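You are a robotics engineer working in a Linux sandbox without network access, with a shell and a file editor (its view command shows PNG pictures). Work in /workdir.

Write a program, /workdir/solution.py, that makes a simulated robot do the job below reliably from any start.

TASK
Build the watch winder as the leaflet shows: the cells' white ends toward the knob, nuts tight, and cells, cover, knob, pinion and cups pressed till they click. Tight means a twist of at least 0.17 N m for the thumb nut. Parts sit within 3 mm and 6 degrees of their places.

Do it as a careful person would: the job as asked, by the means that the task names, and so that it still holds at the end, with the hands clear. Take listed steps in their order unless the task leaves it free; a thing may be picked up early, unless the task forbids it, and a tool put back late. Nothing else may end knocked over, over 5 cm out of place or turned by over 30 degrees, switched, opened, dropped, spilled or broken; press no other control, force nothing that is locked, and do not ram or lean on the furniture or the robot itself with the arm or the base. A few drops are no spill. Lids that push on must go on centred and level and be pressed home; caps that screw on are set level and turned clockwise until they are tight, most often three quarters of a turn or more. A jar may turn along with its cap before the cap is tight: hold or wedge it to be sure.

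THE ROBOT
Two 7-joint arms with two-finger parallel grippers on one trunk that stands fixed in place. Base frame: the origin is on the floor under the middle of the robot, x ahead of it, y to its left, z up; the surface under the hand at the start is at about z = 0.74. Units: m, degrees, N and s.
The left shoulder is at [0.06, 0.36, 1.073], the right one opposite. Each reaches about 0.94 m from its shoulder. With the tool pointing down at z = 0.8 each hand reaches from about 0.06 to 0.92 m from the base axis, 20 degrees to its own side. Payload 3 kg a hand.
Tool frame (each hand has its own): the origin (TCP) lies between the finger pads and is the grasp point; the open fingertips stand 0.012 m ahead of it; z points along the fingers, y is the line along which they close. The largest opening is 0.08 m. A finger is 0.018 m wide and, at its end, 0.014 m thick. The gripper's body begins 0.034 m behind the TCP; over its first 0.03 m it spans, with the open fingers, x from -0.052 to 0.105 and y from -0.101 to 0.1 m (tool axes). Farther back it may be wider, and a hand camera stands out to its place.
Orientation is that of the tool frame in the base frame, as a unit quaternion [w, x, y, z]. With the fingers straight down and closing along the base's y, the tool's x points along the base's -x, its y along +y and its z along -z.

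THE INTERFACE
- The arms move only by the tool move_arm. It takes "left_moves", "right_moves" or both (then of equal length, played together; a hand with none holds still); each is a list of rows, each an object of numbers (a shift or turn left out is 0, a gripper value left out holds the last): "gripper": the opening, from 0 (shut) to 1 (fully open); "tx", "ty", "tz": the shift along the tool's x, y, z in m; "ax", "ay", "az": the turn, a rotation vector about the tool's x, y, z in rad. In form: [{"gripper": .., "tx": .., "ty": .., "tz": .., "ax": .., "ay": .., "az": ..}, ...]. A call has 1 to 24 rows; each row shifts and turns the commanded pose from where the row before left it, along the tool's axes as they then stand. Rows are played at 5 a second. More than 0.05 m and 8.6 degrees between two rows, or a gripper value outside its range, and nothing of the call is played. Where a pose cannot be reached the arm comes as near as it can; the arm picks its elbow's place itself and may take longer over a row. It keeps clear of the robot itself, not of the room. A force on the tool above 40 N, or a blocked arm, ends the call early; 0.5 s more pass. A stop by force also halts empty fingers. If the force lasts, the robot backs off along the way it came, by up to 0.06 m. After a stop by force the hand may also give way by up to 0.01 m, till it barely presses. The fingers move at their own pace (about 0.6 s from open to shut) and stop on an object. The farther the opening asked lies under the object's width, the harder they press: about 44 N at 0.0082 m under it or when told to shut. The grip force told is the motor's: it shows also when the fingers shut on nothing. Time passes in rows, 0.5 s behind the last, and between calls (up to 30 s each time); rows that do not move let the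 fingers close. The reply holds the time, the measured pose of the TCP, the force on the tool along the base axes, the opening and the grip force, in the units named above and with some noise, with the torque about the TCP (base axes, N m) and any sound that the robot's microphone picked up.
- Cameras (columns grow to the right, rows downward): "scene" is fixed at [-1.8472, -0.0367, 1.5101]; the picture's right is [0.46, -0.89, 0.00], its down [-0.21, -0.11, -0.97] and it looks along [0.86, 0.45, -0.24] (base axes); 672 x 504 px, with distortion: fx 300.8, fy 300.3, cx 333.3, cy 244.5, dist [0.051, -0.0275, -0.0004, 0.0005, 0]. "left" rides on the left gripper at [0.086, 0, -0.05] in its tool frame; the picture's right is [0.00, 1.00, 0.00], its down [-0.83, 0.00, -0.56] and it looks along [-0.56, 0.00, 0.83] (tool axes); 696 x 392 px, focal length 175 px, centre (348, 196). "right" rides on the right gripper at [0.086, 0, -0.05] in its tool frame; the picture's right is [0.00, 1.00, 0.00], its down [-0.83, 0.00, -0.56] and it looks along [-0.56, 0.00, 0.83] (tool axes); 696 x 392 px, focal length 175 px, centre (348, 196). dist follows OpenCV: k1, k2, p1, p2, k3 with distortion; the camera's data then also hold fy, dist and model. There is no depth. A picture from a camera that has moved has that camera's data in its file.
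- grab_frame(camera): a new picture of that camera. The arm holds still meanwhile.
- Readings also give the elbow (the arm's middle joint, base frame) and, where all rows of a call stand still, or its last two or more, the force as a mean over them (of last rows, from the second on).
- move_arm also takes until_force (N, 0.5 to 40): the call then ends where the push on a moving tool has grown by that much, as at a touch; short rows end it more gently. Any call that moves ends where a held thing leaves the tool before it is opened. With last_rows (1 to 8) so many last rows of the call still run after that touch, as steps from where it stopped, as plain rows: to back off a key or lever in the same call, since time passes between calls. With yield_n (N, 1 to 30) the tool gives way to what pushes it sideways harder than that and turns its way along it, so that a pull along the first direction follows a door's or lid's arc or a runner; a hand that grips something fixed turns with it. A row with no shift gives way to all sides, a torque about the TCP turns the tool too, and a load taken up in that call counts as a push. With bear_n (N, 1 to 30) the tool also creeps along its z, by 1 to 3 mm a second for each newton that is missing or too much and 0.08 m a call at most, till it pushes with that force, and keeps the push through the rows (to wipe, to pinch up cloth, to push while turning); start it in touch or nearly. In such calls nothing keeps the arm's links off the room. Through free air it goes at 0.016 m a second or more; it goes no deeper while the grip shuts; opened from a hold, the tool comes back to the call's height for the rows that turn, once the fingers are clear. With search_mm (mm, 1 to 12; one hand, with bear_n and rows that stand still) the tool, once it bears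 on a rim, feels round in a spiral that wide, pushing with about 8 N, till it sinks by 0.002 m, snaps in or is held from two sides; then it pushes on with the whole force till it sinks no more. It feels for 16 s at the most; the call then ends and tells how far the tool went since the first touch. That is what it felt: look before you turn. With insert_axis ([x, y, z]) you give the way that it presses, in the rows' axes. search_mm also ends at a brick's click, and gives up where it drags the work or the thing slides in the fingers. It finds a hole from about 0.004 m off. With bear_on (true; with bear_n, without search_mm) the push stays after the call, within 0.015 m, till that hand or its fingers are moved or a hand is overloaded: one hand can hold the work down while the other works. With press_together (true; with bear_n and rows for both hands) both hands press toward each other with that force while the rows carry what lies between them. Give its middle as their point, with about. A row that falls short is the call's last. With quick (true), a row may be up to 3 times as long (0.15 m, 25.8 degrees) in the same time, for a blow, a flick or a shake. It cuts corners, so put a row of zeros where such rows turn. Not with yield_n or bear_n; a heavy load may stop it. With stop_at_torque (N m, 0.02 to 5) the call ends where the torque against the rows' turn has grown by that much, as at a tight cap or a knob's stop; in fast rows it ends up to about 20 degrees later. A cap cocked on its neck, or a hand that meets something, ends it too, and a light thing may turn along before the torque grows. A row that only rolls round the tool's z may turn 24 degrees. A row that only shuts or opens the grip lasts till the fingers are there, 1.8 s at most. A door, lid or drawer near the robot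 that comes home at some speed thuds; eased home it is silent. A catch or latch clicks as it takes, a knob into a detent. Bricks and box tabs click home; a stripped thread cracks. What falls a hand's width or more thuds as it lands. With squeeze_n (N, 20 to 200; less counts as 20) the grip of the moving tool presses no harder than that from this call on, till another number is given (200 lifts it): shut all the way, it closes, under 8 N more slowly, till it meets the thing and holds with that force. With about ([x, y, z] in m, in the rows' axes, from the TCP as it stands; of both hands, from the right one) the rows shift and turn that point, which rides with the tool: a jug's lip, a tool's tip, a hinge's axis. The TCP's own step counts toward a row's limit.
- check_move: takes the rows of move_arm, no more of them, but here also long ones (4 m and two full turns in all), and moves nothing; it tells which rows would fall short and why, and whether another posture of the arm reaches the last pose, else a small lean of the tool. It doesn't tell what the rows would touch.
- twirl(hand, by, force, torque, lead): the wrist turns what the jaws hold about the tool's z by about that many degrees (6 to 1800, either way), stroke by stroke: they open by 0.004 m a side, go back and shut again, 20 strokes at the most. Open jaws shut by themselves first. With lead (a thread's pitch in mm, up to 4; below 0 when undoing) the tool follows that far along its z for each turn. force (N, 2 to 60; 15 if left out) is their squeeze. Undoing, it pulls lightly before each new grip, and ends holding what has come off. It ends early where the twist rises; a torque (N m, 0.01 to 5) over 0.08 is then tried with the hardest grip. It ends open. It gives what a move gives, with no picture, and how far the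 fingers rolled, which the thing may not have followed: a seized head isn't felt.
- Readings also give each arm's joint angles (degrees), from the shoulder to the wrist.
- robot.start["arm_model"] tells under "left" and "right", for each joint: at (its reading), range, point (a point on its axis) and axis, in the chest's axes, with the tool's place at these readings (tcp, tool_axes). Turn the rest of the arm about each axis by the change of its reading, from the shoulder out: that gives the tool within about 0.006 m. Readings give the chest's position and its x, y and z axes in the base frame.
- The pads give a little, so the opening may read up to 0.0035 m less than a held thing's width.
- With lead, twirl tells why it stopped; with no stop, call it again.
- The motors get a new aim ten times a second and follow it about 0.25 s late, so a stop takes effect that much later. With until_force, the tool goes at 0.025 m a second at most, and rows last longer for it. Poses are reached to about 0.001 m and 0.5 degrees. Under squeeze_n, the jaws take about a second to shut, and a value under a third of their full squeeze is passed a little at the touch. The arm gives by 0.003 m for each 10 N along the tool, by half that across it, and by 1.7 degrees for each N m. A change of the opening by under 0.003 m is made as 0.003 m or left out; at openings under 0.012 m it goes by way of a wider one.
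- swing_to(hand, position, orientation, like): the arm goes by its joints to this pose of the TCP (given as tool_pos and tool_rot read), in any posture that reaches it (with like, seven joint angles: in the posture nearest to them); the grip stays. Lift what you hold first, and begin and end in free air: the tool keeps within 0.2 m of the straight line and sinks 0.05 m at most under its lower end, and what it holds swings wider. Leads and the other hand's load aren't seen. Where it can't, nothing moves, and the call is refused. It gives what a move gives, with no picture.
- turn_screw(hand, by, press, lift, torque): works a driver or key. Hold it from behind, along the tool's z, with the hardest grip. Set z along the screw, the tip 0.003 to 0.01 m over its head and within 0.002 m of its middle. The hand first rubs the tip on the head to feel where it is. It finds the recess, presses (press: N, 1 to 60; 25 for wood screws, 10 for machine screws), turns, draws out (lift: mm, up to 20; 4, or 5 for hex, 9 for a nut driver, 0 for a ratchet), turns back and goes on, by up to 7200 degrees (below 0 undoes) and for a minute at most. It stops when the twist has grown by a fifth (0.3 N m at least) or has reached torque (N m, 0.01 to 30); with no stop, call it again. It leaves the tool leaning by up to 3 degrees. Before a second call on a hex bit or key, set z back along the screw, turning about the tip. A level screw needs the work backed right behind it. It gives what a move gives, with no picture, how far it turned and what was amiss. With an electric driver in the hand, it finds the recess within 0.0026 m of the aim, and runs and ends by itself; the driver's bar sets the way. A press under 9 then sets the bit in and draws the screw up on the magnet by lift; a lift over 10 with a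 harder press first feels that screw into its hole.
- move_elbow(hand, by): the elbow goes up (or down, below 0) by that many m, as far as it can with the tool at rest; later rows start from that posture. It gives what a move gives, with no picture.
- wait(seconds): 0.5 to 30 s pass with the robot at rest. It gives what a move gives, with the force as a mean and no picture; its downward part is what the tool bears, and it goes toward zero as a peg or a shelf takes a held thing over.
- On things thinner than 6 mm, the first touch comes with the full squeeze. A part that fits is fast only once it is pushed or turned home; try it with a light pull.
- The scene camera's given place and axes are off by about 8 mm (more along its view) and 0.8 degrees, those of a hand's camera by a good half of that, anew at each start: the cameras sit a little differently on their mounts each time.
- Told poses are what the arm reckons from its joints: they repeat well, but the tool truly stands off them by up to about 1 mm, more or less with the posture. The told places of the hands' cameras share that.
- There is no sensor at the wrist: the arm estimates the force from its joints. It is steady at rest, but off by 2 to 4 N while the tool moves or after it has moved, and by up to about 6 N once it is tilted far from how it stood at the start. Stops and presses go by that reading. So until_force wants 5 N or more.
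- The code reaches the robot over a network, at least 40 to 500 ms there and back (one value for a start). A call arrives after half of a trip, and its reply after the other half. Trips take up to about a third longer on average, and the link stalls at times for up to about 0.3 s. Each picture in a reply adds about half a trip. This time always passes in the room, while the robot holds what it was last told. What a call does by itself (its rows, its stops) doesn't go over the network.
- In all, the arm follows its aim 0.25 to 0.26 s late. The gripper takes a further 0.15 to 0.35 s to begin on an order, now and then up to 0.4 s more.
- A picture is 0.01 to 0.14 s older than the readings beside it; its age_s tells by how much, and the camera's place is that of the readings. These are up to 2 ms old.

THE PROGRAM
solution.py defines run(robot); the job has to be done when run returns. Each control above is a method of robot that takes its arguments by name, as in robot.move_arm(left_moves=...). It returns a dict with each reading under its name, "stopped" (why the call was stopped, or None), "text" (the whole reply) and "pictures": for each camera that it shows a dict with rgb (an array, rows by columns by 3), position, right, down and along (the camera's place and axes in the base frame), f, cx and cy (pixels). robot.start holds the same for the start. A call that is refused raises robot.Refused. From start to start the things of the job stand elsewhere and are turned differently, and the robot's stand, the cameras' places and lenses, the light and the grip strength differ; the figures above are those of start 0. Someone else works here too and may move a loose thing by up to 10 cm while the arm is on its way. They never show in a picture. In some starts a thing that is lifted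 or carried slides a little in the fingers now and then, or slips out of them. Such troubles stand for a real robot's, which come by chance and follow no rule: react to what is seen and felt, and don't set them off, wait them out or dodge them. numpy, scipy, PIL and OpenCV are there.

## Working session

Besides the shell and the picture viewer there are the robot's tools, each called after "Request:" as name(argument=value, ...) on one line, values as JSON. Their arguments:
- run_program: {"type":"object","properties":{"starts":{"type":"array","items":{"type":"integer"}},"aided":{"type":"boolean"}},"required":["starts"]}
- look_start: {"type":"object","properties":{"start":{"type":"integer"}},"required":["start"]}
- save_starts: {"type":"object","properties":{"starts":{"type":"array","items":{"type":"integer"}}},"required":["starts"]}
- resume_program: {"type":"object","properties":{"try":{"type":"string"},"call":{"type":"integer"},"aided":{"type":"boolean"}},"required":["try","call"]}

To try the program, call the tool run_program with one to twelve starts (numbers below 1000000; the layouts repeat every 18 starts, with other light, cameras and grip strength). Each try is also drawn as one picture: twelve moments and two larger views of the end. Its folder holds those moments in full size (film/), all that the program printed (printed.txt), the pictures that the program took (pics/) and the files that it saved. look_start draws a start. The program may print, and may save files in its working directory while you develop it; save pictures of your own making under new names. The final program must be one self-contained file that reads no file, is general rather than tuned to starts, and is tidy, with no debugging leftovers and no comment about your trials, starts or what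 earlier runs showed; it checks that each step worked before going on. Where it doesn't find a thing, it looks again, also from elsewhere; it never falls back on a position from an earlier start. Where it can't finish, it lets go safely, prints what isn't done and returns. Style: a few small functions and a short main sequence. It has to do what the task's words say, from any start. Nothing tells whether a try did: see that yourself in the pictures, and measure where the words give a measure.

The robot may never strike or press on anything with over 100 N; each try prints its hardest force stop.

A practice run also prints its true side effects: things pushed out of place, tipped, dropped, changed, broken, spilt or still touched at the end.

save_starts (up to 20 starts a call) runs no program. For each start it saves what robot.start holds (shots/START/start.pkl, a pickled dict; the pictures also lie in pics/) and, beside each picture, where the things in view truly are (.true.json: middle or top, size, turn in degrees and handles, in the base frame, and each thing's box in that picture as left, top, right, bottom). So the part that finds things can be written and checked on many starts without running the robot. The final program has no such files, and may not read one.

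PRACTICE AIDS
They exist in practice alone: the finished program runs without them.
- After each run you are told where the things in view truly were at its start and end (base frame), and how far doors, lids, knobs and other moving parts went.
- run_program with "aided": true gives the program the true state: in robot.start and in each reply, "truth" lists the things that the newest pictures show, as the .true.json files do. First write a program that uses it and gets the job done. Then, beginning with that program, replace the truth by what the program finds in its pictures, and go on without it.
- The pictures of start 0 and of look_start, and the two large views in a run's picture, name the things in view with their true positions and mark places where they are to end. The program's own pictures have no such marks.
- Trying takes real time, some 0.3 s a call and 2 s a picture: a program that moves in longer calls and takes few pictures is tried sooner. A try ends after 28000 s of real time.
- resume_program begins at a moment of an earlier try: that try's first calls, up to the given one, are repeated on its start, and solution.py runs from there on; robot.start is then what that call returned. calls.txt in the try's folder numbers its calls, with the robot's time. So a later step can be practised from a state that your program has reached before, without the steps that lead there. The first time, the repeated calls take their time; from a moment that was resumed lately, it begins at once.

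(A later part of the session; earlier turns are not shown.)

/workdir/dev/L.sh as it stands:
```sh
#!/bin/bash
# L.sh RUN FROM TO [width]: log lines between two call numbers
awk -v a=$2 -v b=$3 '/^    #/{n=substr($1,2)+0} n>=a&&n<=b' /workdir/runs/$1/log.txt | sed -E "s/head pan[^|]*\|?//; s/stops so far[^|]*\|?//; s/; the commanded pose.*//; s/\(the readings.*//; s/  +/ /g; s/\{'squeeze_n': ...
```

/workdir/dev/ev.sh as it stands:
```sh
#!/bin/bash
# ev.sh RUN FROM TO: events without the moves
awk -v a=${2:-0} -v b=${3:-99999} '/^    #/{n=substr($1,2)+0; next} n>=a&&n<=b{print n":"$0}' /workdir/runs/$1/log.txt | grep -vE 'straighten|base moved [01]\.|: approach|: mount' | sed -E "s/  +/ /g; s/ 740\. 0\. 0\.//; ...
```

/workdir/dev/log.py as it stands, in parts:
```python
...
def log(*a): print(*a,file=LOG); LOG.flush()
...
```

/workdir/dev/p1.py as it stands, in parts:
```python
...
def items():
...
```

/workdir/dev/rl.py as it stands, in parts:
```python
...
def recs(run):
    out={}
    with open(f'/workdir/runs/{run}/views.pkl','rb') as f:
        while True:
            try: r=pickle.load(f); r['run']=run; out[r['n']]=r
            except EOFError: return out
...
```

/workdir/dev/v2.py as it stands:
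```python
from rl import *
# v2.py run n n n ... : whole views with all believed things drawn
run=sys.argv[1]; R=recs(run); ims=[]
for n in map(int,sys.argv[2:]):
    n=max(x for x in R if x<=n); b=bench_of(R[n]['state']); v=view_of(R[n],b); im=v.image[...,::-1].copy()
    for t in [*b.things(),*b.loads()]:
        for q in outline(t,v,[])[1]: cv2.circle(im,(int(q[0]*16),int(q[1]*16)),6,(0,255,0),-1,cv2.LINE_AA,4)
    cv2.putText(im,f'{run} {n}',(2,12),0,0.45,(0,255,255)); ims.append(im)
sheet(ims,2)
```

```bash
cd /workdir && dev/L.sh 035_start109 430 445 230; dev/ev.sh 035_start109 443 580 190
```

```text
 #430 look left
 #431 612.5 l 2 [535.4 -30.9 890.1] yaw -90.8 lean 0.3 j [20, 26, 20, 112, -13, 43, -43] F [-1, 0, 0] w 42.0 g 0.0 
 #432 615.9 l 14{'until_force': 8} [533.6 -29.1 821. ] yaw -89.8 lean 0.5 j [22, 34, 17, 112, -16, 37, -40] F [0, 1, -1] w 42.0 g 0.0 
 #433 look left
 there True bridge [535.1 -29.7 754. 0. 0. 89.7] agree 0.91 true [-0.3 0.1 0. ] h 6 dyaw 0 tilt 0
 #434 619.0 l 12{'until_force': 8} [534.7 -29.7 767.2] yaw -90.5 lean 0.4 j [24, 40, 15, 111, -19, 31, -38] F [-1, 0, 0] w 42.0 g 0.0 
 #435 619.8 l 1 [535.7 -29.8 767.4] yaw -90.4 lean 0.3 j [24, 41, 15, 110, -19, 32, -39] F [-1, 0, 0] w 42.0 g 0.0 
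 #436 620.6 l 1 [534.6 -29.8 766.2] yaw -90.5 lean 0.4 j [24, 41, 15, 110, -19, 31, -38] F [0, 1, -1] w 42.0 g 0.1 
 #437 621.4 l 1 [535.8 -30. 767.4] yaw -89.8 lean 0.2 j [24, 41, 15, 110, -18, 32, -39] F [0, 0, -1] w 42.0 g 0.0 
 #438 622.2 l 1 [534.7 -29.9 767.1] yaw -90.4 lean 0.2 j [24, 41, 15, 110, -19, 31, -39] F [0, 0, -1] w 42.0 g 0.0 
 #439 623.0 l 1 [535.1 -29.5 767.1] yaw -90.5 lean 0.4 j [24, 40, 15, 110, -19, 32, -38] F [0, 0, 0] w 42.0 g 0.1 
 #440 624.6 l 1 [534.9 -29.5 767. ] yaw -90.4 lean 0.4 j [24, 40, 15, 110, -19, 32, -38] F [0, 0, 0] w 31.5 g 37.9 
 #441 625.8 l 3 [534.3 -29.4 787. ] yaw -90.4 lean 0.4 j [24, 38, 16, 111, -18, 33, -39] F [-1, 0, -2] w 31.5 g 37.8 
 #442 626.8 l 2 [534.4 -29.1 834.9] yaw -90.5 lean 0.5 j [22, 32, 18, 113, -16, 38, -40] F [0, 1, -3] w 31.5 g 37.9 
 #443 629.0 l 10 [653.3 -27.1 835.9] yaw -96.6 lean 0.1 j [19, 46, 18, 87, -17, 49, -54] F [0, 0, 1] w 0.0 g 0.2 stopped in row 9 (left hand): the held thing left the tool
 !fit: the bridge slipped out of the fingers
 #444 630.0 l 2 [653.1 -26.6 889.8] yaw -96.5 lean 0.2 j [18, 41, 19, 88, -15, 54, -55] F [0, 0, 0] w 0.0 g 29.5 
 #445 633.4 l 14 [401.5 381.1 930.6] yaw -0.1 lean 15.1 j [-6, -14, 3, 155, 0, 54, -3] F [0, 0, 0] w 80.1 g 0.0 
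443: !fit: the bridge slipped out of the fingers
478: stock [655.6 -23.7 -98.1] 6 of 7 cup[605. -315.] cup[496. -272.] gold watch[808. -50.] silver watch[710. -261.] thumb nut[830. -121.] thumb nut[582. -205.]
506: INSPECT 478 506 bridge [653.2 -27.4] -> nothing true [3.2 -23. -39.9] h 6 dyaw -0 tilt 0
506:FIT 12 bridge call 506 clock 755 real 807
512: !fit: the bridge is not to be seen
551: stock [655.1 -23.8 -98. ] 6 of 7 cup[606. -314.] cup[496. -272.] gold watch[807. -50.] silver watch[709. -263.] thumb nut[829. -121.] thumb nut[581. -204.]
580: INSPECT 551 580 bridge [653.2 -27.4] -> nothing true [3.2 -23. -39.9] h 6 dyaw -0 tilt 0
580:FIT 12 bridge call 580 clock 918 real 943
```

```bash
cd /workdir/dev && grep look ../runs/035_start103/log.txt | awk '{n=substr($1,2)+0} n>386&&n<425{printf n" "}'; grep look ../runs/035_start109/log.txt | awk '{n=substr($1,2)+0} n>478&&n<507{printf n" "}'; echo; A=$(grep look ../runs/035_start103/log.txt | awk '{n=substr($1,2)+0} n>386&&n<425{print n}' | head -3); python3 v2.py 035_start103 $A; cp ../pics/a.png ../pics/b.png; A=$(grep look ../runs/035_start109/log.txt | awk '{n=substr($1,2)+0} n>478&&n<507{print n}' | head -3); python3 v2.py 035_start109 $A
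```

```text
389 393 397 403 407 411 416 420 424 483 490 494 498 502 506 
```

View /workdir/pics/b.png

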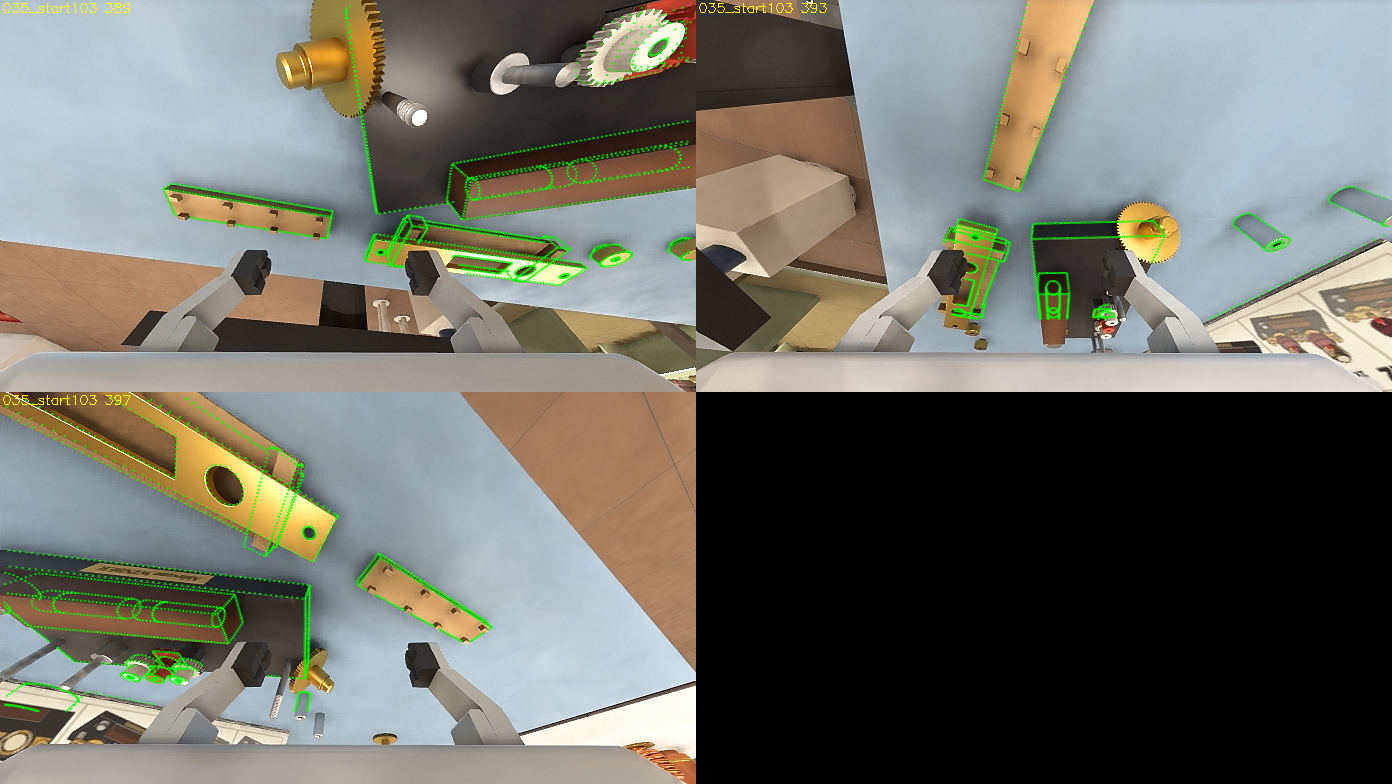

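View /workdir/pics/a.png

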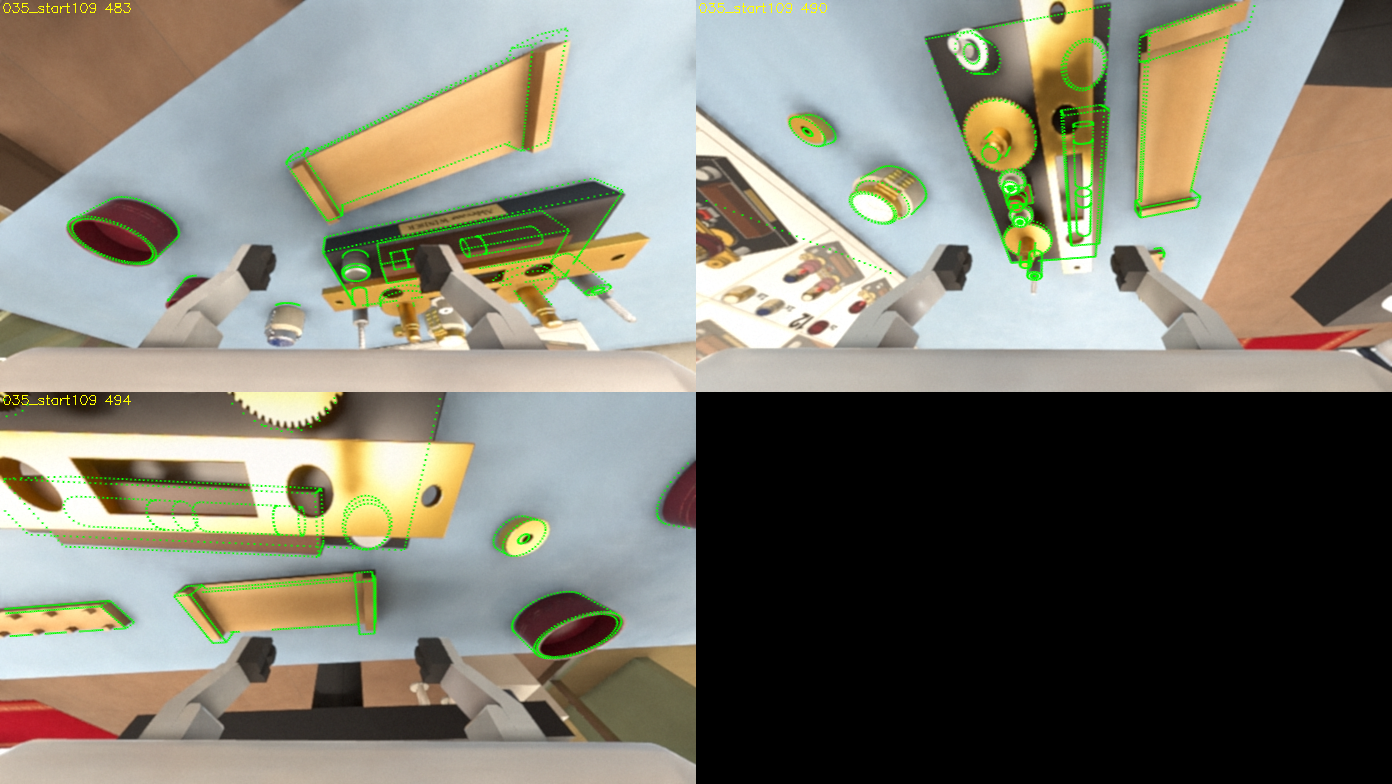

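```bash
cd /workdir && grep -n '!' runs/035_start100/log.txt | head; dev/L.sh 035_start100 63 68 200; grep -B4 'did not get where' runs/035_start100/log.txt | head -8 | cut -c1-220; echo; echo 101; grep -B12 -m1 'did not close' runs/035_start101/log.txt | cut -c1-190 | sed -E 's/ j \[[^]]*\]//'; grep -E 'INSPECT|!' runs/035_start101/log.txt | cut -c1-200
```

```text
73:  !fit: the cell slipped out of the fingers
281:  !fit: the cover slipped out of the fingers
 #63 124.8 l 1 [519.6 235.4 753.5] yaw -172.4 lean 0.2 j [42, 30, -21, 137, 36, 18, -184] F [-1, -2, 1] w 24.2 g 0.1 
 #64 126.1 l 1 [519.5 235.4 753.5] yaw -172.4 lean 0.2 j [42, 30, -21, 137, 36, 18, -184] F [0, -2, 1] w 13.3 g 29.1 
 #65 127.8 l 3 [519.4 235.6 773.3] yaw -172.4 lean 0.2 j [44, 27, -24, 138, 33, 20, -181] F [1, -2, 1] w 0.0 g 21.6 stopped in row 3 (left hand): the held thing left the tool
 !fit: the cell slipped out of the fingers
 #66 128.7 l 3 [519.2 236. 803.9] yaw -172.5 lean 0.2 j [47, 22, -28, 140, 27, 23, -177] F [0, -2, 1] w 0.0 g 22.6 stopped in row 1 (left hand): the held thing left the tool
 straighten left
 #67 130.2 l 4 [519.2 235.8 940.4] yaw -172.5 lean 0.2 j [55, -1, -40, 141, -1, 40, -157] F [-1, -1, 0] w 0.0 g 21.7 
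 #68 135.4 l 22 [ 605.3 360.1 1032.4] yaw 0.0 lean 0.1 j [40, 3, -41, 122, 2, 56, -2] F [0, 0, 0] w 0.0 g 21.8 

101
    #61 126.3 l 17{'until_force': 8} [685.  160.3 808.6] yaw -4.1 lean 0.4 F [2, -1, 0] w 24.1 g 0.1 
    #62 look left
  there True cell [685.7 159.3 740.    0.    0.   -4.1] agree 0.76 true [-0.7 -0.4  0. ] h 14 dyaw 0 tilt 0
    #63 130.5 l 13{'until_force': 8} [685.9 158.7 753.3] yaw -4.2 lean 0.5 F [1, -1, 0] w 24.1 g 0.1 
    #64 131.5 l 1 [685.5 159.7 753.2] yaw -4.1 lean 0.3 F [0, -2, 0] w 24.1 g 0.1 
    #65 132.5 l 1 [685.3 159.7 752.5] yaw -4.2 lean 0.2 F [0, 0, 1] w 24.1 g 0.1 
    #66 133.5 l 1 [685.9 158.7 752.6] yaw -4.2 lean 0.5 F [0, -1, 2] w 24.1 g 0.1 
    #67 134.4 l 1 [686.6 159.8 753.7] yaw -4.2 lean 0.3 F [1, 0, 0] w 24.1 g 0.0 
    #68 135.4 l 1 [685.5 159.8 752.5] yaw -3.7 lean 0.2 F [1, -2, 0] w 24.1 g 0.0 
    #69 136.8 l 1{'squeeze_n': 200} [685.6 159.8 752.6] yaw -3.7 lean 0.2 F [1, -2, 0] w 0.0 g 22.8 
    #70 138.2 l 1{'squeeze_n': 200} [685.6 159.8 752.6] yaw -3.7 lean 0.2 F [1, -2, 0] w 5.9 g 0.0 
    #71 139.8 l 4 [685.2 159.2 782.6] yaw -3.7 lean 0.2 F [0, -1, 0] w 5.9 g 0.0 
  !fit: the fingers did not close on the cell
  !fit: the fingers did not close on the cell
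 INSPECT 100 125 cell [685.7 159.3] -> cell [767.9 112.8 740.    0.    0.   -3.9] true [ 0.   0.2 -3. ] h 20 dyaw -0 tilt 129
  !fit: the thumb nut slipped out of the fingers
 INSPECT 705 728 thumb nut [ 533.2 -103.4] -> nothing true [  53.5 -124.   -76.9] h 13 dyaw 0 tilt 180
  !fit: the thumb nut is not to be seen
 INSPECT 771 809 thumb nut [ 533.2 -103.4] -> thumb nut#2 [ 402.4 -135.6  744.3   -1.5   -1.3    0.1] true [-0.4 -0.4  0.7] h 13 dyaw 0 tilt 180
 INSPECT 829 847 thumb nut#2 [ 482.6 -224.8] -> thumb nut#1 [ 479.7 -227.8  740.     0.     0.   116.8] true [ 0.1  5.2 -3. ] h 29 dyaw 0 tilt 90
 INSPECT 872 889 thumb nut [ 480.7 -234.6] -> thumb nut [ 481.7 -235.6  740.     0.     0.     0. ] true [-0.7  0.6  0. ] h 13 dyaw 0 tilt 0
```

```bash
cd /workdir && grep -E '^FIT (16|17)' runs/035_start104/log.txt; dev/ev.sh 035_start104 930 1220 150 | grep -v stock | head -70
```

```text
FIT 16 cup call 928 clock 1474 real 1845
FIT 16 cup call 1048 clock 1670 real 2158
FIT 16 cup call 1142 clock 1836 real 2415
FIT 17 gold watch call 1168 clock 1876 real 2463
934: there True cup [935. -324.3 0. ] agree 0.81 true [1. 0.3 0. ] h 27 dyaw 0 tilt 0
942: set_down cup [810. -325. -30.]
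954: there True cup [811.1 -323.5 -30. ] agree 0.74 true [0.1 -0.5 0. ] h 27 dyaw 0 tilt 0
967: hold agree 0.18 [-0. 0.7 1.3] [-1. 0.3 -0. ] true [0.2 -0.3 -9.9] h 28 dyaw 0 tilt 0
973: press() h 10.4 off [0.3 -0.2]
974: wiggle() h 11.0 off [-0.2 -2. ]
980: press() h 10.3 off [-0.2 0.2]
981: wiggle() h 10.4 off [-0.4 -0.6]
987: press() h 10.0 off [-0.3 0.1]
988: wiggle() h 10.5 off [-0.7 1.7]
988: !fit: the cup does not go in
989: set_down cup [810. -325. -120.]
992: !set_down: the cup met something on its way down
993: set_down cup [705. -325. -120.]
1011: INSPECT 999 1011 cup [705. -325.] -> cup [705.6 -324.8 0. ] true [0.4 -0.2 0. ] h 27 dyaw 0 tilt 0
1048:FIT 16 cup call 1048 clock 1670 real 2158
1054: there True cup [705.8 -324.6 0. ] agree 0.84 true [0.2 -0.4 0. ] h 27 dyaw 0 tilt 0
1065: base moved 2.5 [707.7 3.1 -88.5] agree 0.98 true [-1.9 0.3 0. ] h 70 dyaw 0 tilt 0
1067: hold agree 0.73 [0.9 0.2 0.1] [-0. -0.3 0. ] true [1.1 0.3 -0.4] h 28 dyaw 0 tilt 0
1073: press() h 8.0 off [0.6 0.3]
1074: wiggle() h 7.9 off [-1. 0.]
1080: press() h 7.9 off [0.3 0.3]
1081: wiggle() h 7.8 off [0.8 0.7]
1086: press() h 7.9 off [0. 0.3]
1087: wiggle() h 8.0 off [-1.2 0. ]
1087: !fit: the cup does not go in
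1088: set_down cup [705. -325. -120.]
1091: !set_down: the cup met something on its way down
1092: set_down cup [705. -430. -150.]
1094: !set_down: the cup slipped out of the fingers
1142: INSPECT 1130 1142 cup [705.1 -418.3] -> cup [704.3 -391.6 0. ] true [-0.3 -0.4 0. ] h 27 dyaw 0 tilt 0
1142:FIT 16 cup call 1142 clock 1836 real 2415
1148: there True cup [704.2 -391.8 0. ] agree 0.74 true [-0.2 -0.2 0. ] h 27 dyaw 0 tilt 0
1157: base moved 2.0 [707.2 3.4 -88.4] agree 0.98 true [-1.6 0.8 0. ] h 70 dyaw 0 tilt 0
1159: hold agree 0.72 [-1.4 0. 0.4] [0.1 0. 0. ] true [-1.2 0.7 -0.4] h 28 dyaw 0 tilt 1
1165: press() h 1.5 off [0.3 -0.3]
1166: press(24,) h 0.1 off [-0.1 0. ] click True
1168:FIT 17 gold watch call 1168 clock 1876 real 2463
1174: there False gold watch [882.9 -165.7 174. ] agree 0.80 true [0. -0.7 0. ] h 37 dyaw 0 tilt 0
1180: there True gold watch [883. -165.7 173. ] agree 0.72 true [0.1 -0.7 0. ] h 37 dyaw 1 tilt 0
1188: set_down gold watch [675. -190. 90.]
1200: there True gold watch [675.8 -189.4 90. ] agree 0.73 true [-0.6 0.8 0. ] h 37 dyaw 0 tilt 0
1211: hold agree 0.63 [1.2 0.6 -1.2] [0.4 0.8 -0. ] true [0.5 0.9 0. ] h 37 dyaw -0 tilt 0
1217: press() h 0.6 off [0.1 0.1]
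1220: SEATED gold watch agree 0.58 [-0.3 -0.1 0. 0. 0.1 0. ] true [-1. -0.8 0. ] h 37 dyaw 0 tilt 0
1220:FIT 18 silver watch call 1220 clock 1950 real 2532
```

```bash
cd /workdir && grep -E '^FIT (6|7)' runs/035_start111/log.txt; dev/ev.sh 035_start111 250 730 150 | grep -v stock | head -70
```

```text
FIT 6 small gear call 324 clock 531 real 533
FIT 6 small gear call 406 clock 681 real 731
FIT 6 small gear call 495 clock 841 real 913
FIT 6 small gear call 590 clock 1002 real 1093
FIT 6 small gear call 677 clock 1159 real 1256
FIT 7 small gear call 716 clock 1220 real 1324
253: press() h 13.7 off [-0.1 -0.1]
254: wiggle() h 0.8 off [0.4 0.1]
255: press(24,) h -0.4 off [-0.3 0.1] click True
257:FIT 4 motor call 257 clock 430 real 429
263: there True motor [318.7 -14.6 167.4] agree 0.76 true [0.9 -0.4 0. ] h 38 dyaw -0 tilt 0
276: hold agree 1.00 [-0.6 0. -1.3] [0.1 -0.9 0. ] true [1.3 -0.1 0.4] h 38 dyaw -0 tilt 0
278: press() h 13.7 off [0.2 -0.1]
279: wiggle() h -0.1 off [-0.7 0.4]
282: SEATED motor agree 1.00 [0.3 0. 1.3 -0.3 -0.3 0.2] true [0.5 1. 0. ] h 38 dyaw -0 tilt 0
282:FIT 5 pinion call 282 clock 468 real 466
285: there False pinion [587.6 112.1 0. ] agree 0.55 true [2.4 7.9 0. ] h 14 dyaw 0 tilt 0
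290: there True pinion [589.2 115. 0. ] agree 0.49 true [0.8 5. 0. ] h 14 dyaw 0 tilt 0
304: hold agree 0.31 [-0.4 0.5 -0.1] [-0.6 -1.7 -0. ] true [5.7 0.2 -0.8] h 15 dyaw 0 tilt 0
310: press() h 10.9 off [0.1 0.2]
311: wiggle() h -1.0 off [1.8 -4. ]
312: press(24,) h -1.1 off [0. -0.1]
321: press() h -0.3 off [0.5 -0.4]
322: press(26,) h -0.5 off [0.4 -0.4]
324: SEATED pinion agree 0.23 [0.1 -0. -0.6 -0.3 0.3 0. ] true [8.4 -3.5 -2. ] h 16 dyaw 0 tilt 8
324:FIT 6 small gear call 324 clock 531 real 533
330: there True small gear [551.5 -88.3 0. ] agree 0.94 true [0.5 0.3 0. ] h 13 dyaw 0 tilt 0
339: hold agree 0.85 [0.4 -0. -0.8] [0.5 0.2 0. ] true [0.6 0.6 -0. ] h 13 dyaw 0 tilt 0
345: press() h 12.2 off [0.1 0.4]
346: wiggle() h 5.3 off [1.2 -0.5]
348: press() h 5.6 off [0.6 0.1]
349: wiggle() h 5.2 off [-1.9 -5.4]
355: press() h 10.5 off [0.4 0.2]
356: wiggle() h 5.5 off [-1.1 -2.9]
356: !fit: the small gear does not go in
357: set_down small gear [540. -85. 60.]
375: INSPECT 363 375 small gear [540. -85.] -> small gear [540.8 -85.1 0. ] true [0.2 0.1 0. ] h 13 dyaw 0 tilt 0
406: base moved 3.5 [576.6 -266.3 -13.1] agree 0.87 true [0.3 0.4 0. ] h 70 dyaw 0 tilt 0
406:FIT 6 small gear call 406 clock 681 real 731
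412: there True small gear [540.7 -85.1 0. ] agree 0.88 true [0.3 0.1 0. ] h 13 dyaw 0 tilt 0
425: hold agree 0.79 [1.3 -0.2 -1. ] [0.2 0.7 -0. ] true [0.2 -0.2 -0.8] h 14 dyaw 0 tilt 0
431: press() h 9.7 off [0.2 1. ]
432: wiggle() h 5.5 off [-0.5 -0.1]
438: press() h 9.3 off [0.1 -0.3]
439: wiggle() h 5.6 off [-0.2 -0.9]
445: press() h 10.0 off [0.4 -0.6]
446: wiggle() h 5.8 off [0. -2.8]
446: !fit: the small gear does not go in
447: set_down small gear [540. -85. 60.]
465: INSPECT 453 465 small gear [540. -85.] -> small gear [539. -84.1 0. ] true [0. 0.1 0. ] h 13 dyaw 0 tilt 0
495: base moved 2.8 [576.1 -268.7 -14.2] agree 0.85 true [1. -0. 0.] h 70 dyaw 0 tilt 0
495:FIT 6 small gear call 495 clock 841 real 913
501: there True small gear [538.9 -83.6 0. ] agree 0.92 true [0.1 -0.4 0. ] h 13 dyaw 0 tilt 0
514: hold agree 0.72 [1.1 -0.2 -1. ] [-0.7 0.2 0. ] true [0.5 -0. 0.4] h 13 dyaw 0 tilt 0
520: press() h 4.9 off [1.1 -0. ]
521: wiggle() h 4.9 off [0. -0.8]
527: press() h 4.8 off [0.6 -0.2]
528: wiggle() h 4.7 off [0.1 -2.4]
534: press() h 10.9 off [-0.1 0.1]
535: wiggle() h 4.8 off [0. -2.1]
535: !fit: the small gear does not go in
536: set_down small gear [540. -85. 60.]
554: INSPECT 542 554 small gear [540. -85.] -> small gear [539.4 -85.7 0. ] true [0.6 -0.3 0. ] h 13 dyaw 0 tilt 0
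590: base moved 2.0 [575.6 -270.7 -14.9] agree 0.86 true [0.5 -0.2 0. ] h 70 dyaw -0 tilt 0
590:FIT 6 small gear call 590 clock 1002 real 1093
596: there True small gear [539.6 -85.6 0. ] agree 0.85 true [0.4 -0.4 0. ] h 13 dyaw 0 tilt 0
609: hold agree 0.76 [0. -0.7 -0.9] [-0.7 1.4 0.1] true [0.9 0.2 0.8] h 13 dyaw 0 tilt 0
615: press() h 4.7 off [0.6 0.3]
616: wiggle() h 5.1 off [-0.2 -0.6]
622: press() h 8.9 off [0.2 -0.3]
623: wiggle() h 4.7 off [0.5 -0.8]
629: press() h 9.7 off [0.5 0.1]
630: wiggle() h 4.8 off [0.2 -0. ]
630: !fit: the small gear does not go in
631: set_down small gear [540. -85. 60.]
635: !set_down: the small gear slipped out of the fingers
```

```bash
cd /workdir/dev; cat dl.py; ./L.sh 035_start111 282 292 170 | grep -v '#2.. 4'; python3 v2.py 035_start111 285 290 304 324
```

```text
import glob,pickle,types,json,time,os
import numpy as np
np.set_printoptions(precision=2,suppress=True,linewidth=220)
SRC=''.join(open(f).read() for f in sorted(glob.glob('/workdir/src/*.py')))
exec(compile(SRC,'SRC','exec'),globals())
class FakeArm:
    def __init__(s,name): s.name=name; s.mount=np.eye(4)
def mkview(pic,arm):
    arm.tool=pose(pic['tool_pos'],turn=pic['tool_R']); arm.opening=pic['grip']; v=View(pic,arm); v.pic=pic; return v
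def loadset(run):
    arms={h:FakeArm(h) for h in ('left','right')}; V={}
    for f in sorted(glob.glob(f'/workdir/runs/{run}/v_*.pkl')):
        n=os.path.basename(f)[2:-4]; V[n]=mkview(pickle.load(open(f,'rb')),arms[n.split('_')[0]])
    truth={}
    for v in V.values():
        for t in v.pic['truth']: truth[(t['name'],tuple(t['centre']))]=t
    return arms,V,list(truth.values())
RUNS=[os.path.basename(p) for p in sorted(glob.glob('/workdir/runs/00[67]_*'))]
def mstr(m): return np.r_[m[:3,3]*1000,Rotation.from_matrix(m[:3,:3]).as_rotvec(degrees=True)]
def pstr(T): return np.r_[T[:3,3]*1000,Rotation.from_matrix(T[:3,:3]).as_euler('xyz',degrees=True)]
def overlay(view,things,blockers=(),sz=380,pad=6):
    P=[outline(t,view,blockers)[1] for t in things]; uv=np.vstack(P)
    if len(uv)==0: return np.zeros((sz,sz,3),np.uint8)
    c=(uv.min(0)+uv.max(0))/2; r=(uv.max(0)-uv.min(0)).max()/2+pad; k=sz/(2*r)
    M=np.array([[k,0,sz/2-k*c[0]],[0,k,sz/2-k*c[1]]])
    im=cv2.warpAffine(view.image[...,::-1].astype(np.uint8),M,(sz,sz),flags=cv2.INTER_CUBIC)
    for q in uv@M[:,:2].T+M[:,2]: cv2.circle(im,(int(q[0]*16),int(q[1]*16)),10,(0,255,0),-1,cv2.LINE_AA,4)
    return im
def sheet(ims,n,path='/workdir/pics/a.png'):
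    ims=list(ims)
    while len(ims)%n: ims.append(ims[0]*0)
    cv2.imwrite(path,np.vstack([np.hstack(ims[i:i+n]) for i in range(0,len(ims),n)]))
 #282 look right
 SEATED motor click False agree 1.00 [ 0.3 0. 1.3 -0.3 -0.3 0.2] true [0.5 1. 0. ] h 38 dyaw -0 tilt 0
FIT 5 pinion call 282 clock 468 real 466
 approach pinion right [538.6 -14.7 740. 0. 0. 0. ] lean 0 strain [0.06 0.07 0. 0.19 0. ]
 #285 look right
 there False pinion [587.6 112.1 740. 0. 0. 0. ] agree 0.55 true [2.4 7.9 0. ] h 14 dyaw 0 tilt 0
 approach pinion right [587.6 112.1 740. 0. 0. 0. ] lean 0 strain [0.02 0. 0. 0.67 0.43]
 #287 look right
 #290 look right
 there True pinion [589.2 115. 740. 0. 0. 0. ] agree 0.49 true [0.8 5. 0. ] h 14 dyaw 0 tilt 0
```

View /workdir/pics/a.png

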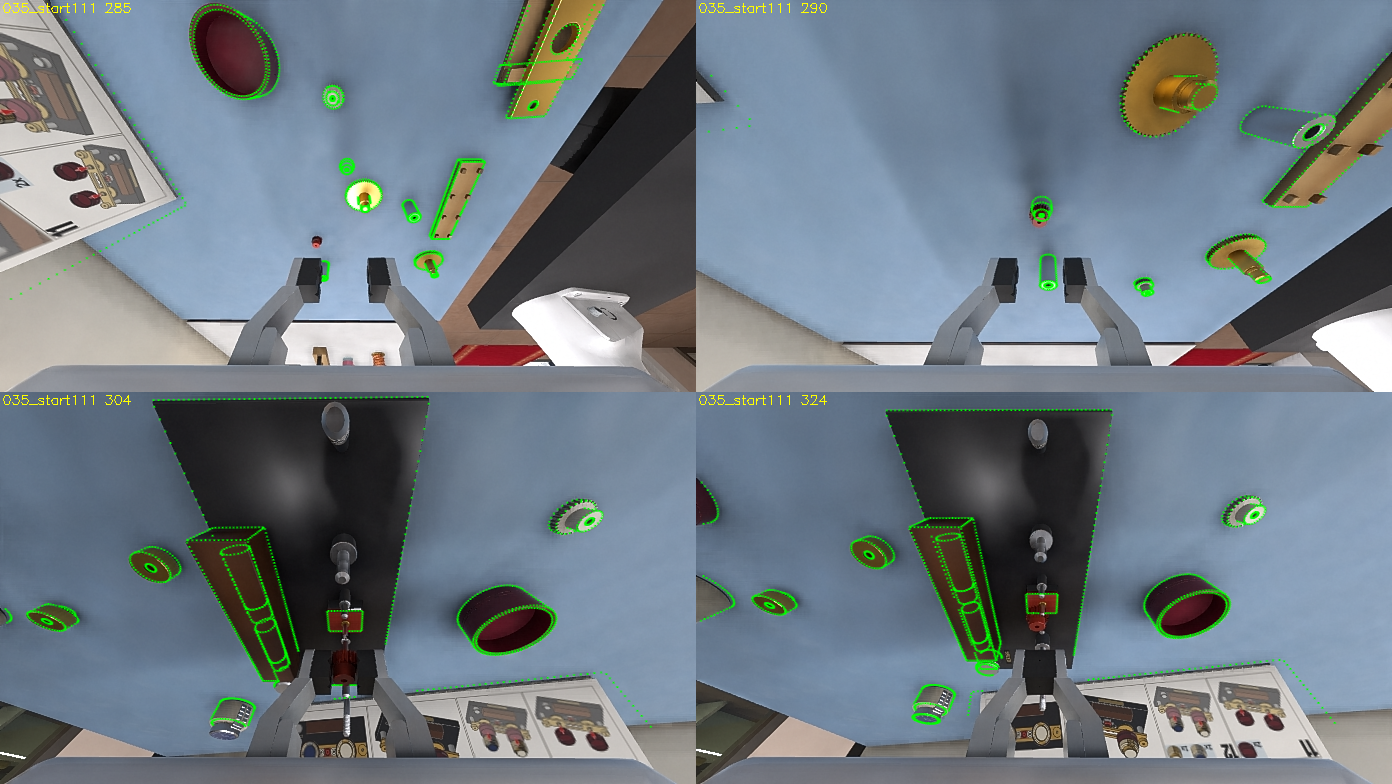

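```bash
cd /workdir/dev && export OMP_NUM_THREADS=1 OPENBLAS_NUM_THREADS=1; cat > /tmp/q.py <<'E'
from rl import *
R=recs('035_start111'); last=None
for n in sorted(R):
    p=[np.array(p)[:2,3]*1000 for k,p in R[n]['state']['things'] if k=='pinion']
    if p and (last is None or abs(p[0]-last).max()>1): print(n,p[0]); last=p[0]
E
PYTHONPATH=. python3 /tmp/q.py; ./ev.sh 035_start111 50 260 140 | grep -E 'FIT|set_down|there' | head -20; grep -E 'SEATED (cell|knob|cover|pinion|cup)' ../runs/0{25,26,27,28,29,30,32,35}_*/log.txt 2>/dev/null| cut -c1-200
python3 - <<'E'
import glob,re,collections,numpy as np
np.set_printoptions(precision=2,suppress=True,linewidth=200)
H=collections.defaultdict(list); S=collections.defaultdict(list); A=collections.defaultdict(list)
for f in glob.glob('/workdir/runs/03[025]_*/log.txt'):
    for l in open(f):
        m=re.match(r'FIT \d+ (.*?) call',l)
        if m: k=m[1]
        m=re.match(r'  hold agree ([\d.]+) \[(.*?)\] \[(.*?)\] true \[(.*?)\]',l)
        if m: H[k].append((float(m[1]),np.linalg.norm(np.fromstring(m[4],sep=' '))))
        m=re.match(r'  SEATED (.*?) click \w+ agree ([\d.]+)',l)
        if m: S[m[1]].append(float(m[2]))
        m=re.match(r'  there True (.*?) \[.*agree ([\d.]+)',l)
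        if m: A[m[1]].append(float(m[2]))
for k,v in H.items():
    v=np.array(sorted(v)); print(k,len(v),'hold',v[:4].ravel(),np.median(v[:,0]),'| seated',np.sort(S[k])[:3],'| pick',np.sort(A[k])[:4],np.median(A[k]))
E
```

```text
52:FIT 0 cell call 52 clock 86 real 120
59: there False cell [553.8 -132.1 170.8] agree 0.88 true [1.9 -0.8 -2. ] h 18 dyaw 0 tilt 107
65: there True cell [552.4 -131.9 171. ] agree 0.93 true [0.5 -0.8 -2. ] h 18 dyaw -0 tilt 107
73: set_down cell [495. -130. -120.]
87: there True cell [492.4 -126.9 -119.2] agree 0.95 true [1.2 0.2 -2. ] h 18 dyaw -1 tilt 112
107:FIT 1 cell call 107 clock 184 real 200
114: there True cell [734.6 111. 110.4] agree 0.93 true [0.8 -0.7 0. ] h 14 dyaw 1 tilt 0
122: set_down cell [690. 65. 120.]
140: there True cell [691.1 67.1 119.8] agree 0.94 true [-0. 0.1 -1. ] h 16 dyaw 0 tilt 11
164:FIT 2 knob call 164 clock 289 real 294
170: there True knob [596.3 -382.1 0. ] agree 0.73 no truth
201:FIT 3 cover call 201 clock 336 real 342
208: there True cover [382.1 329.8 137.6] agree 0.99 true [0.9 -0.8 0. ] h 21 dyaw 0 tilt 0
216: set_down cover [495. 170. 150.]
233: there True cover [493.6 170.5 150.6] agree 0.99 true [-0.6 0.2 0. ] h 21 dyaw 0 tilt 0
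257:FIT 4 motor call 257 clock 430 real 429
../runs/025_start0/log.txt:  SEATED cell click True agree 0.83 [-0.7 -0.3  1.1  0.2 -0.5 -0.2] true [ 0.3 -0.1  0. ] h 14 dyaw 0 tilt 0
../runs/025_start0/log.txt:  SEATED cell click True agree 0.74 [-0.7  0.   0.8 -0.  -0.8  0.1] true [-0.3 -0.7  0. ] h 14 dyaw -1 tilt 0
../runs/025_start0/log.txt:  SEATED knob click True agree 0.72 [0.2 0.4 0.  0.5 0.4 0. ] no truth
../runs/025_start0/log.txt:  SEATED cover click True agree 0.80 [-0.9 -0.4  0.3 -0.7  0.4 -0.1] true [-0.1  0.8  0. ] h 21 dyaw 0 tilt 0
../runs/025_start0/log.txt:  SEATED pinion click True agree 0.80 [-0.3  0.2  0.5 -0.4 -0.3  0. ] true [-0.2  0.2  0. ] h 14 dyaw 0 tilt 0
../runs/025_start10/log.txt:  SEATED cell click True agree 0.60 [-0.4  0.3  0.2 -0.1 -1.8 -1.4] true [-1.  0.  0.] h 15 dyaw -0 tilt 1
../runs/025_start10/log.txt:  SEATED cell click True agree 0.71 [ 0.2  0.3  2.1 -0.1  1.  -0. ] true [-1.6  0.5 -1. ] h 16 dyaw 1 tilt 99
../runs/025_start10/log.txt:  SEATED knob click True agree 0.66 [ 0.   0.6  0.8  0.5 -0.6 -0. ] no truth
../runs/025_start11/log.txt:  SEATED cell click True agree 0.63 [-0.3  0.2  0.7  0.1 -1.4 -0.4] true [ 0.5 -0.6  0. ] h 15 dyaw 0 tilt 2
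../runs/025_start11/log.txt:  SEATED cell click True agree 0.71 [-0.2 -1.   0.3  0.3 -1.   0.3] true [ 0.5  0.1 -1. ] h 16 dyaw 0 tilt 102
../runs/025_start11/log.txt:  SEATED knob click True agree 0.63 [-0.5  0.3  0.6  0.7  1.   0. ] true [-0.4  0.5  0. ] h 16 dyaw 0 tilt 0
../runs/025_start11/log.txt:  SEATED cover click True agree 0.72 [-0.6  0.1  0.3  0.2  0.5  0.2] true [-0.6  0.6  0. ] h 21 dyaw -1 tilt 0
../runs/025_start11/log.txt:  SEATED pinion click True agree 0.47 [-0.3 -0.1  0.9 -0.1 -0.2  0. ] true [-0.4 -0.4  0. ] h 14 dyaw 0 tilt 0
../runs/025_start12/log.txt:  SEATED cell click False agree 0.03 [-0.1  0.  -0.6 -0.  -0.2  0. ] true [-1.3 -7.9 -6. ] h 20 dyaw -0 tilt 56
../runs/025_start12/log.txt:  SEATED cell click False agree 0.38 [-0.   0.  -0.8  0.1 -0.   3.1] true [-0.4  2.7 -6. ] h 20 dyaw -1 tilt 44
../runs/025_start12/log.txt:  SEATED knob click False agree 0.94 [ 0.9 -0.3 -0.1 -0.1  1.1 -0. ] no truth
../runs/025_start12/log.txt:  SEATED cover click False agree 0.23 [ 0.3  0.  -0.1 -0.1  0.2 -0.1] no truth
../runs/025_start13/log.txt:  SEATED cell click True agree 0.66 [-0.8  0.1  0.7 -0.1 -0.8  0.2] true [-0.3 -0.6  0. ] h 14 dyaw -0 tilt 1
../runs/025_start13/log.txt:  SEATED cell click True agree 0.73 [-0.6  0.2  0.9 -0.1 -0.6 -0.2] true [-0.3 -0.2  0. ] h 14 dyaw -0 tilt 0
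../runs/025_start13/log.txt:  SEATED knob click True agree 0.74 [-0.3  0.5  0.3 -0.2  0.8 -0. ] true [0.1 0.2 0. ] h 16 dyaw 0 tilt 0
../runs/025_start13/log.txt:  SEATED cover click True agree 0.79 [ 0.8 -0.1  0.6  1.4 -0.2  0.3] true [ 0.8 -1.4  0. ] h 21 dyaw 0 tilt 0
../runs/025_start13/log.txt:  SEATED pinion click True agree 0.75 [-0.5  0.   0.9  0.1 -0.5 -0. ] true [-0.2 -0.4  0. ] h 14 dyaw 0 tilt 0
../runs/025_start13/log.txt:  SEATED cup click True agree 0.64 [ 0.   0.2 -0.2  0.5  0.7  0. ] true [0.4 0.4 0. ] h 27 dyaw 0 tilt 0
../runs/025_start13/log.txt:  SEATED cup click True agree 0.72 [-0.4  0.9 -0.6  0.3  0.1 -0. ] true [-0.2  0.4  0. ] h 27 dyaw 0 tilt 0
../runs/025_start14/log.txt:  SEATED cell click True agree 0.82 [-0.7  0.   0.3  0.2 -1.2 -0.9] true [-0.7 -0.6  0. ] h 15 dyaw -1 tilt 1
../runs/025_start14/log.txt:  SEATED cell click True agree 0.82 [-0.4 -0.2  1.3 -0.2 -0.2 -0.6] true [ 0.8 -1.4 -1. ] h 16 dyaw 1 tilt 82
../runs/025_start14/log.txt:  SEATED knob click True agree 0.88 [ 0.   0.6  0.2 -0.7  1.  -0. ] no truth
../runs/025_start14/log.txt:  SEATED cover click True agree 0.88 [-0.1  0.4  0.5 -0.3  0.3  0.1] true [-0.4  1.2  0. ] h 21 dyaw -0 tilt 0
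../runs/025_start14/log.txt:  SEATED pinion click True agree 0.85 [-0.3  0.   1.   0.1 -0.3  0. ] true [-1.1 -1.1  0. ] h 14 dyaw 0 tilt 0
../runs/025_start3/log.txt:  SEATED cell click True agree 0.74 [-0.7 -0.1  1.4 -0.1 -0.7  0. ] true [-0.  -0.5 -1. ] h 16 dyaw -0 tilt 85
../runs/025_start3/log.txt:  SEATED cell click True agree 0.86 [-0.8 -1.   1.5  0.3 -0.6 -0.1] true [-0.1 -0.4 -3. ] h 20 dyaw -0 tilt 56
../runs/025_start3/log.txt:  SEATED knob click True agree 0.63 [-0.3  0.1  1.3  2.5 -2.1 -0.1] no truth
../runs/025_start3/log.txt:  SEATED cover click True agree 0.79 [ 0.7 -0.7  0.5  0.4 -0.4  0.1] true [-0.4 -1.2  0. ] h 21 dyaw 0 tilt 0
../runs/025_start3/log.txt:  SEATED pinion click True agree 0.79 [-0.5 -0.5  1.1  0.2 -0.3  0. ] true [-0.7 -1.2  0. ] h 14 dyaw 0 tilt 0
../runs/025_start3/log.txt:  SEATED cup click True agree 0.82 [-0.1 -0.1  0.4  0.2 -0.3 -0. ] true [-0.5 -0.3  0. ] h 27 dyaw 0 tilt 0
../runs/025_start3/log.txt:  SEATED cup click True agree 0.84 [ 0.5  0.2  0.1 -0.3  0.2 -0. ] true [ 0.1 -0.   0. ] h 27 dyaw 0 tilt 0
../runs/025_start4/log.txt:  SEATED cell click True agree 0.86 [ 0.8 -0.4  2.3  0.1  0.8 -0.2] true [-0.1  0.4  0. ] h 14 dyaw 0 tilt 1
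../runs/025_start4/log.txt:  SEATED cell click True agree 0.77 [-0.7 -0.2  1.2  0.1 -0.7  0.2] true [ 0.  -0.2 -2. ] h 18 dyaw 0 tilt 15
../runs/025_start4/log.txt:  SEATED knob click True agree 0.78 [-0.3  0.5  1.2  1.2  0.3  0. ] no truth
../runs/025_start4/log.txt:  SEATED cover click True agree 0.72 [ 1.   0.1  0.3 -0.5 -0.6  0. ] true [-0.2  0.3  0. ] h 21 dyaw 0 tilt 0
../runs/025_start4/log.txt:  SEATED pinion click True agree 0.71 [ 0.6  0.1  0.8  0.2 -0.1  0. ] true [0.6 0.1 0. ] h 14 dyaw 0 tilt 0
../runs/025_start4/log.txt:  SEATED cup click True agree 0.84 [-0.7 -0.5 -0.3  0.   0.3  0. ] no truth
../runs/025_start4/log.txt:  SEATED cup click True agree 0.86 [ 0.5  0.9 -0.4 -0.   0.4  0. ] no truth
../runs/025_start6/log.txt:  SEATED cell click True agree 0.79 [-0.9 -0.5  1.2  0.3 -2.8  0.2] true [-1.   0.1  0. ] h 16 dyaw -0 tilt 2
../runs/025_start6/log.txt:  SEATED cell click True agree 0.74 [-0.7  0.1  0.9  0.1 -0.8  0.3] true [0.3 0.5 0. ] h 14 dyaw 0 tilt 0
../runs/025_start6/log.txt:  SEATED knob click True agree 0.68 [-0.9  0.7  1.   0.5  0.4 -0. ] no truth
../runs/025_start6/log.txt:  SEATED cover click True agree 0.86 [-0.4 -0.   0.1 -0.5  0.6  0.1] true [-0.1 -0.   0. ] h 21 dyaw 0 tilt 0
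../runs/025_start6/log.txt:  SEATED pinion click True agree 0.72 [-0.1 -0.1  0.8 -0.2  0.6 -0. ] true [ 0.3 -0.1  0. ] h 14 dyaw 0 tilt 0
../runs/025_start6/log.txt:  SEATED cup click True agree 0.57 [-0.3  0.4  0.7  1.   0.3  0. ] no truth
../runs/025_start6/log.txt:  SEATED cup click True agree 0.67 [ 0.8  0.8 -0.2  0.3 -0.3 -0. ] no truth
../runs/025_start7/log.txt:  SEATED cell click True agree 0.58 [ 0.4 -0.1  1.6  0.  -0.2 -0.4] true [0.3 0.3 0. ] h 14 dyaw -0 tilt 0
../runs/025_start7/log.txt:  SEATED cell click True agree 0.78 [-0.8 -0.   1.2  0.4 -0.3  0.4] true [-0.6  0.7 -1. ] h 16 dyaw -0 tilt 10
../runs/025_start7/log.txt:  SEATED knob click True agree 0.76 [ 0.2  0.5  0.4 -0.7  0.7 -0. ] true [-0.  -0.1  0. ] h 16 dyaw 0 tilt 0
../runs/025_start8/log.txt:  SEATED cell click True agree 0.80 [ 0.2 -0.8  1.7  0.3 -0.2  0. ] true [-0.1 -0.7  0. ] h 14 dyaw 0 tilt 0
../runs/025_start8/log.txt:  SEATED cell click True agree 0.75 [-0.4 -0.3  0.5  0.  -0.5  0.2] true [ 0.2 -0.   0. ] h 14 dyaw -0 tilt 0
../runs/025_start8/log.txt:  SEATED knob click True agree 0.69 [-0.8  0.9  0.3 -0.1 -0.4  0. ] true [-1.1  0.   0. ] h 16 dyaw 0 tilt 0
../runs/025_start8/log.txt:  SEATED cover click True agree 0.78 [-0.6 -0.1  0.5 -0.8  0.6  0.3] true [-0.5  0.6  0. ] h 21 dyaw -0 tilt 0
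../runs/025_start8/log.txt:  SEATED pinion click True agree 0.64 [ 0.2  0.4  0.7 -0.7 -0.1  0. ] true [ 0.2 -0.3  0. ] h 14 dyaw 0 tilt 0
../runs/025_start9/log.txt:  SEATED cell click True agree 0.82 [-0.5  0.4  1.1 -0.1 -0.2  0.4] true [1.2 0.  0. ] h 14 dyaw -0 tilt 0
../runs/025_start9/log.txt:  SEATED cell click True agree 0.72 [-0.7 -0.1  1.2  0.1 -0.3  0.4] true [ 1.  0. -1.] h 16 dyaw -0 tilt 11
../runs/025_start9/log.txt:  SEATED knob click True agree 0.64 [-0.1  0.5  1.1  0.7 -0.6 -0. ] true [-0.1  0.6  0. ] h 16 dyaw 0 tilt 0
../runs/025_start9/log.txt:  SEATED cover click True agree 0.85 [ 0.9  0.6  0.   0.2 -0.7  0. ] true [ 0.3 -0.   0. ] h 21 dyaw -0 tilt 0
../runs/025_start9/log.txt:  SEATED pinion click True agree 0.84 [ 0.4 -0.1  0.6 -0.2  0.1 -0. ] true [0.7 0.2 0. ] h 14 dyaw 0 tilt 0
../runs/025_start9/log.txt:  SEATED cup click True agree 0.63 [0.  0.1 0.8 1.2 0.4 0. ] true [0.1 0.1 0. ] h 27 dyaw 0 tilt 0
../runs/025_start9/log.txt:  SEATED cup click True agree 0.78 [ 0.9  0.3 -0.3  0.5 -0.   0. ] true [0.6 0.4 0. ] h 27 dyaw 0 tilt 0
../runs/035_start111/log.txt:  SEATED pinion click False agree 0.23 [ 0.1 -0.  -0.6 -0.3  0.3  0. ] true [ 8.4 -3.5 -2. ] h 16 dyaw 0 tilt 8
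cell 72 hold [0.52 0.9  0.55 2.52 0.56 2.29 0.56 8.71] 0.735 | seated [] | pick [0.69 0.72 0.73 0.75] 0.93
cover 36 hold [0.29 1.69 0.62 8.58 0.66 0.59 0.66 2.1 ] 0.83 | seated [] | pick [0.56 0.78 0.8  0.8 ] 0.92
motor 36 hold [0.55 2.83 0.56 1.49 0.59 1.88 0.63 0.45] 0.85 | seated [0.9  0.95 0.97] | pick [0.64 0.69 0.74 0.74] 0.81
pinion 36 hold [0.31 5.76 0.33 1.14 0.44 1.   0.5  1.06] 0.73 | seated [0.23] | pick [0.49 0.8  0.81 0.81] 0.88
small gear 73 hold [0.18 2.75 0.3  0.47 0.35 0.85 0.37 0.64] 0.76 | seated [0.62 0.63 0.65] | pick [0.75 0.76 0.78 0.79] 0.89
large gear 66 hold [0.45 0.71 0.47 0.59 0.47 3.81 0.49 1.26] 0.605 | seated [0.54 0.62 0.64] | pick [0.72 0.76 0.76 0.77] 0.86
spacer 64 hold [0.57 0.81 0.58 0.67 0.58 0.67 0.59 0.9 ] 0.855 | seated [0.58 0.6  0.66] | pick [0.44 0.44 0.46 0.48] 0.68
bridge 31 hold [0.6  0.6  0.62 1.19 0.64 1.29 0.66 0.93] 0.84 | seated [0.55 0.56 0.61] | pick [0.68 0.69 0.7  0.76] 0.915
thumb nut 58 hold [  0.81   0.51   0.82   0.91   0.84   1.14   0.84 302.12] 0.93 | seated [0.6  0.61 0.61] | pick [0.7  0.74 0.79 0.83] 0.92
cup 43 hold [0.18 9.91 0.54 1.08 0.55 1.21 0.56 1.05] 0.66 | seated [] | pick [0.51 0.56 0.56 0.6 ] 0.76
gold watch 28 hold [0.49 0.63 0.55 0.52 0.55 0.78 0.56 2.5 ] 0.63 | seated [0.49 0.51 0.57] | pick [0.57 0.57 0.57 0.58] 0.67
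silver watch 27 hold [0.55 1.81 0.59 0.79 0.59 1.31 0.61 0.79] 0.65 | seated [0.48 0.5  0.52] | pick [0.49 0.52 0.55 0.55] 0.63
knob 16 hold [0.64 0.88 0.66 0.66 0.67 1.3  0.72 0.1 ] 0.75 | seated [] | pick [0.49 0.55 0.55 0.57] 0.72Traceback (most recent call last):
  File "/tmp/q.py", line 1, in <module>
    from rl import *
  File "/workdir/dev/rl.py", line 1, in <module>
    from dl import *
  File "/workdir/dev/dl.py", line 5, in <module>
    exec(compile(SRC,'SRC','exec'),globals())
    ~~~~^^^^^^^^^^^^^^^^^^^^^^^^^^^^^^^^^^^^^
  File "SRC", line 7, in <module>
    def __init__(s,name): s.name=name; s.mount=np.eye(4)
    ^^^^^^
ModuleNotFoundError: No module named 'cv2'
```

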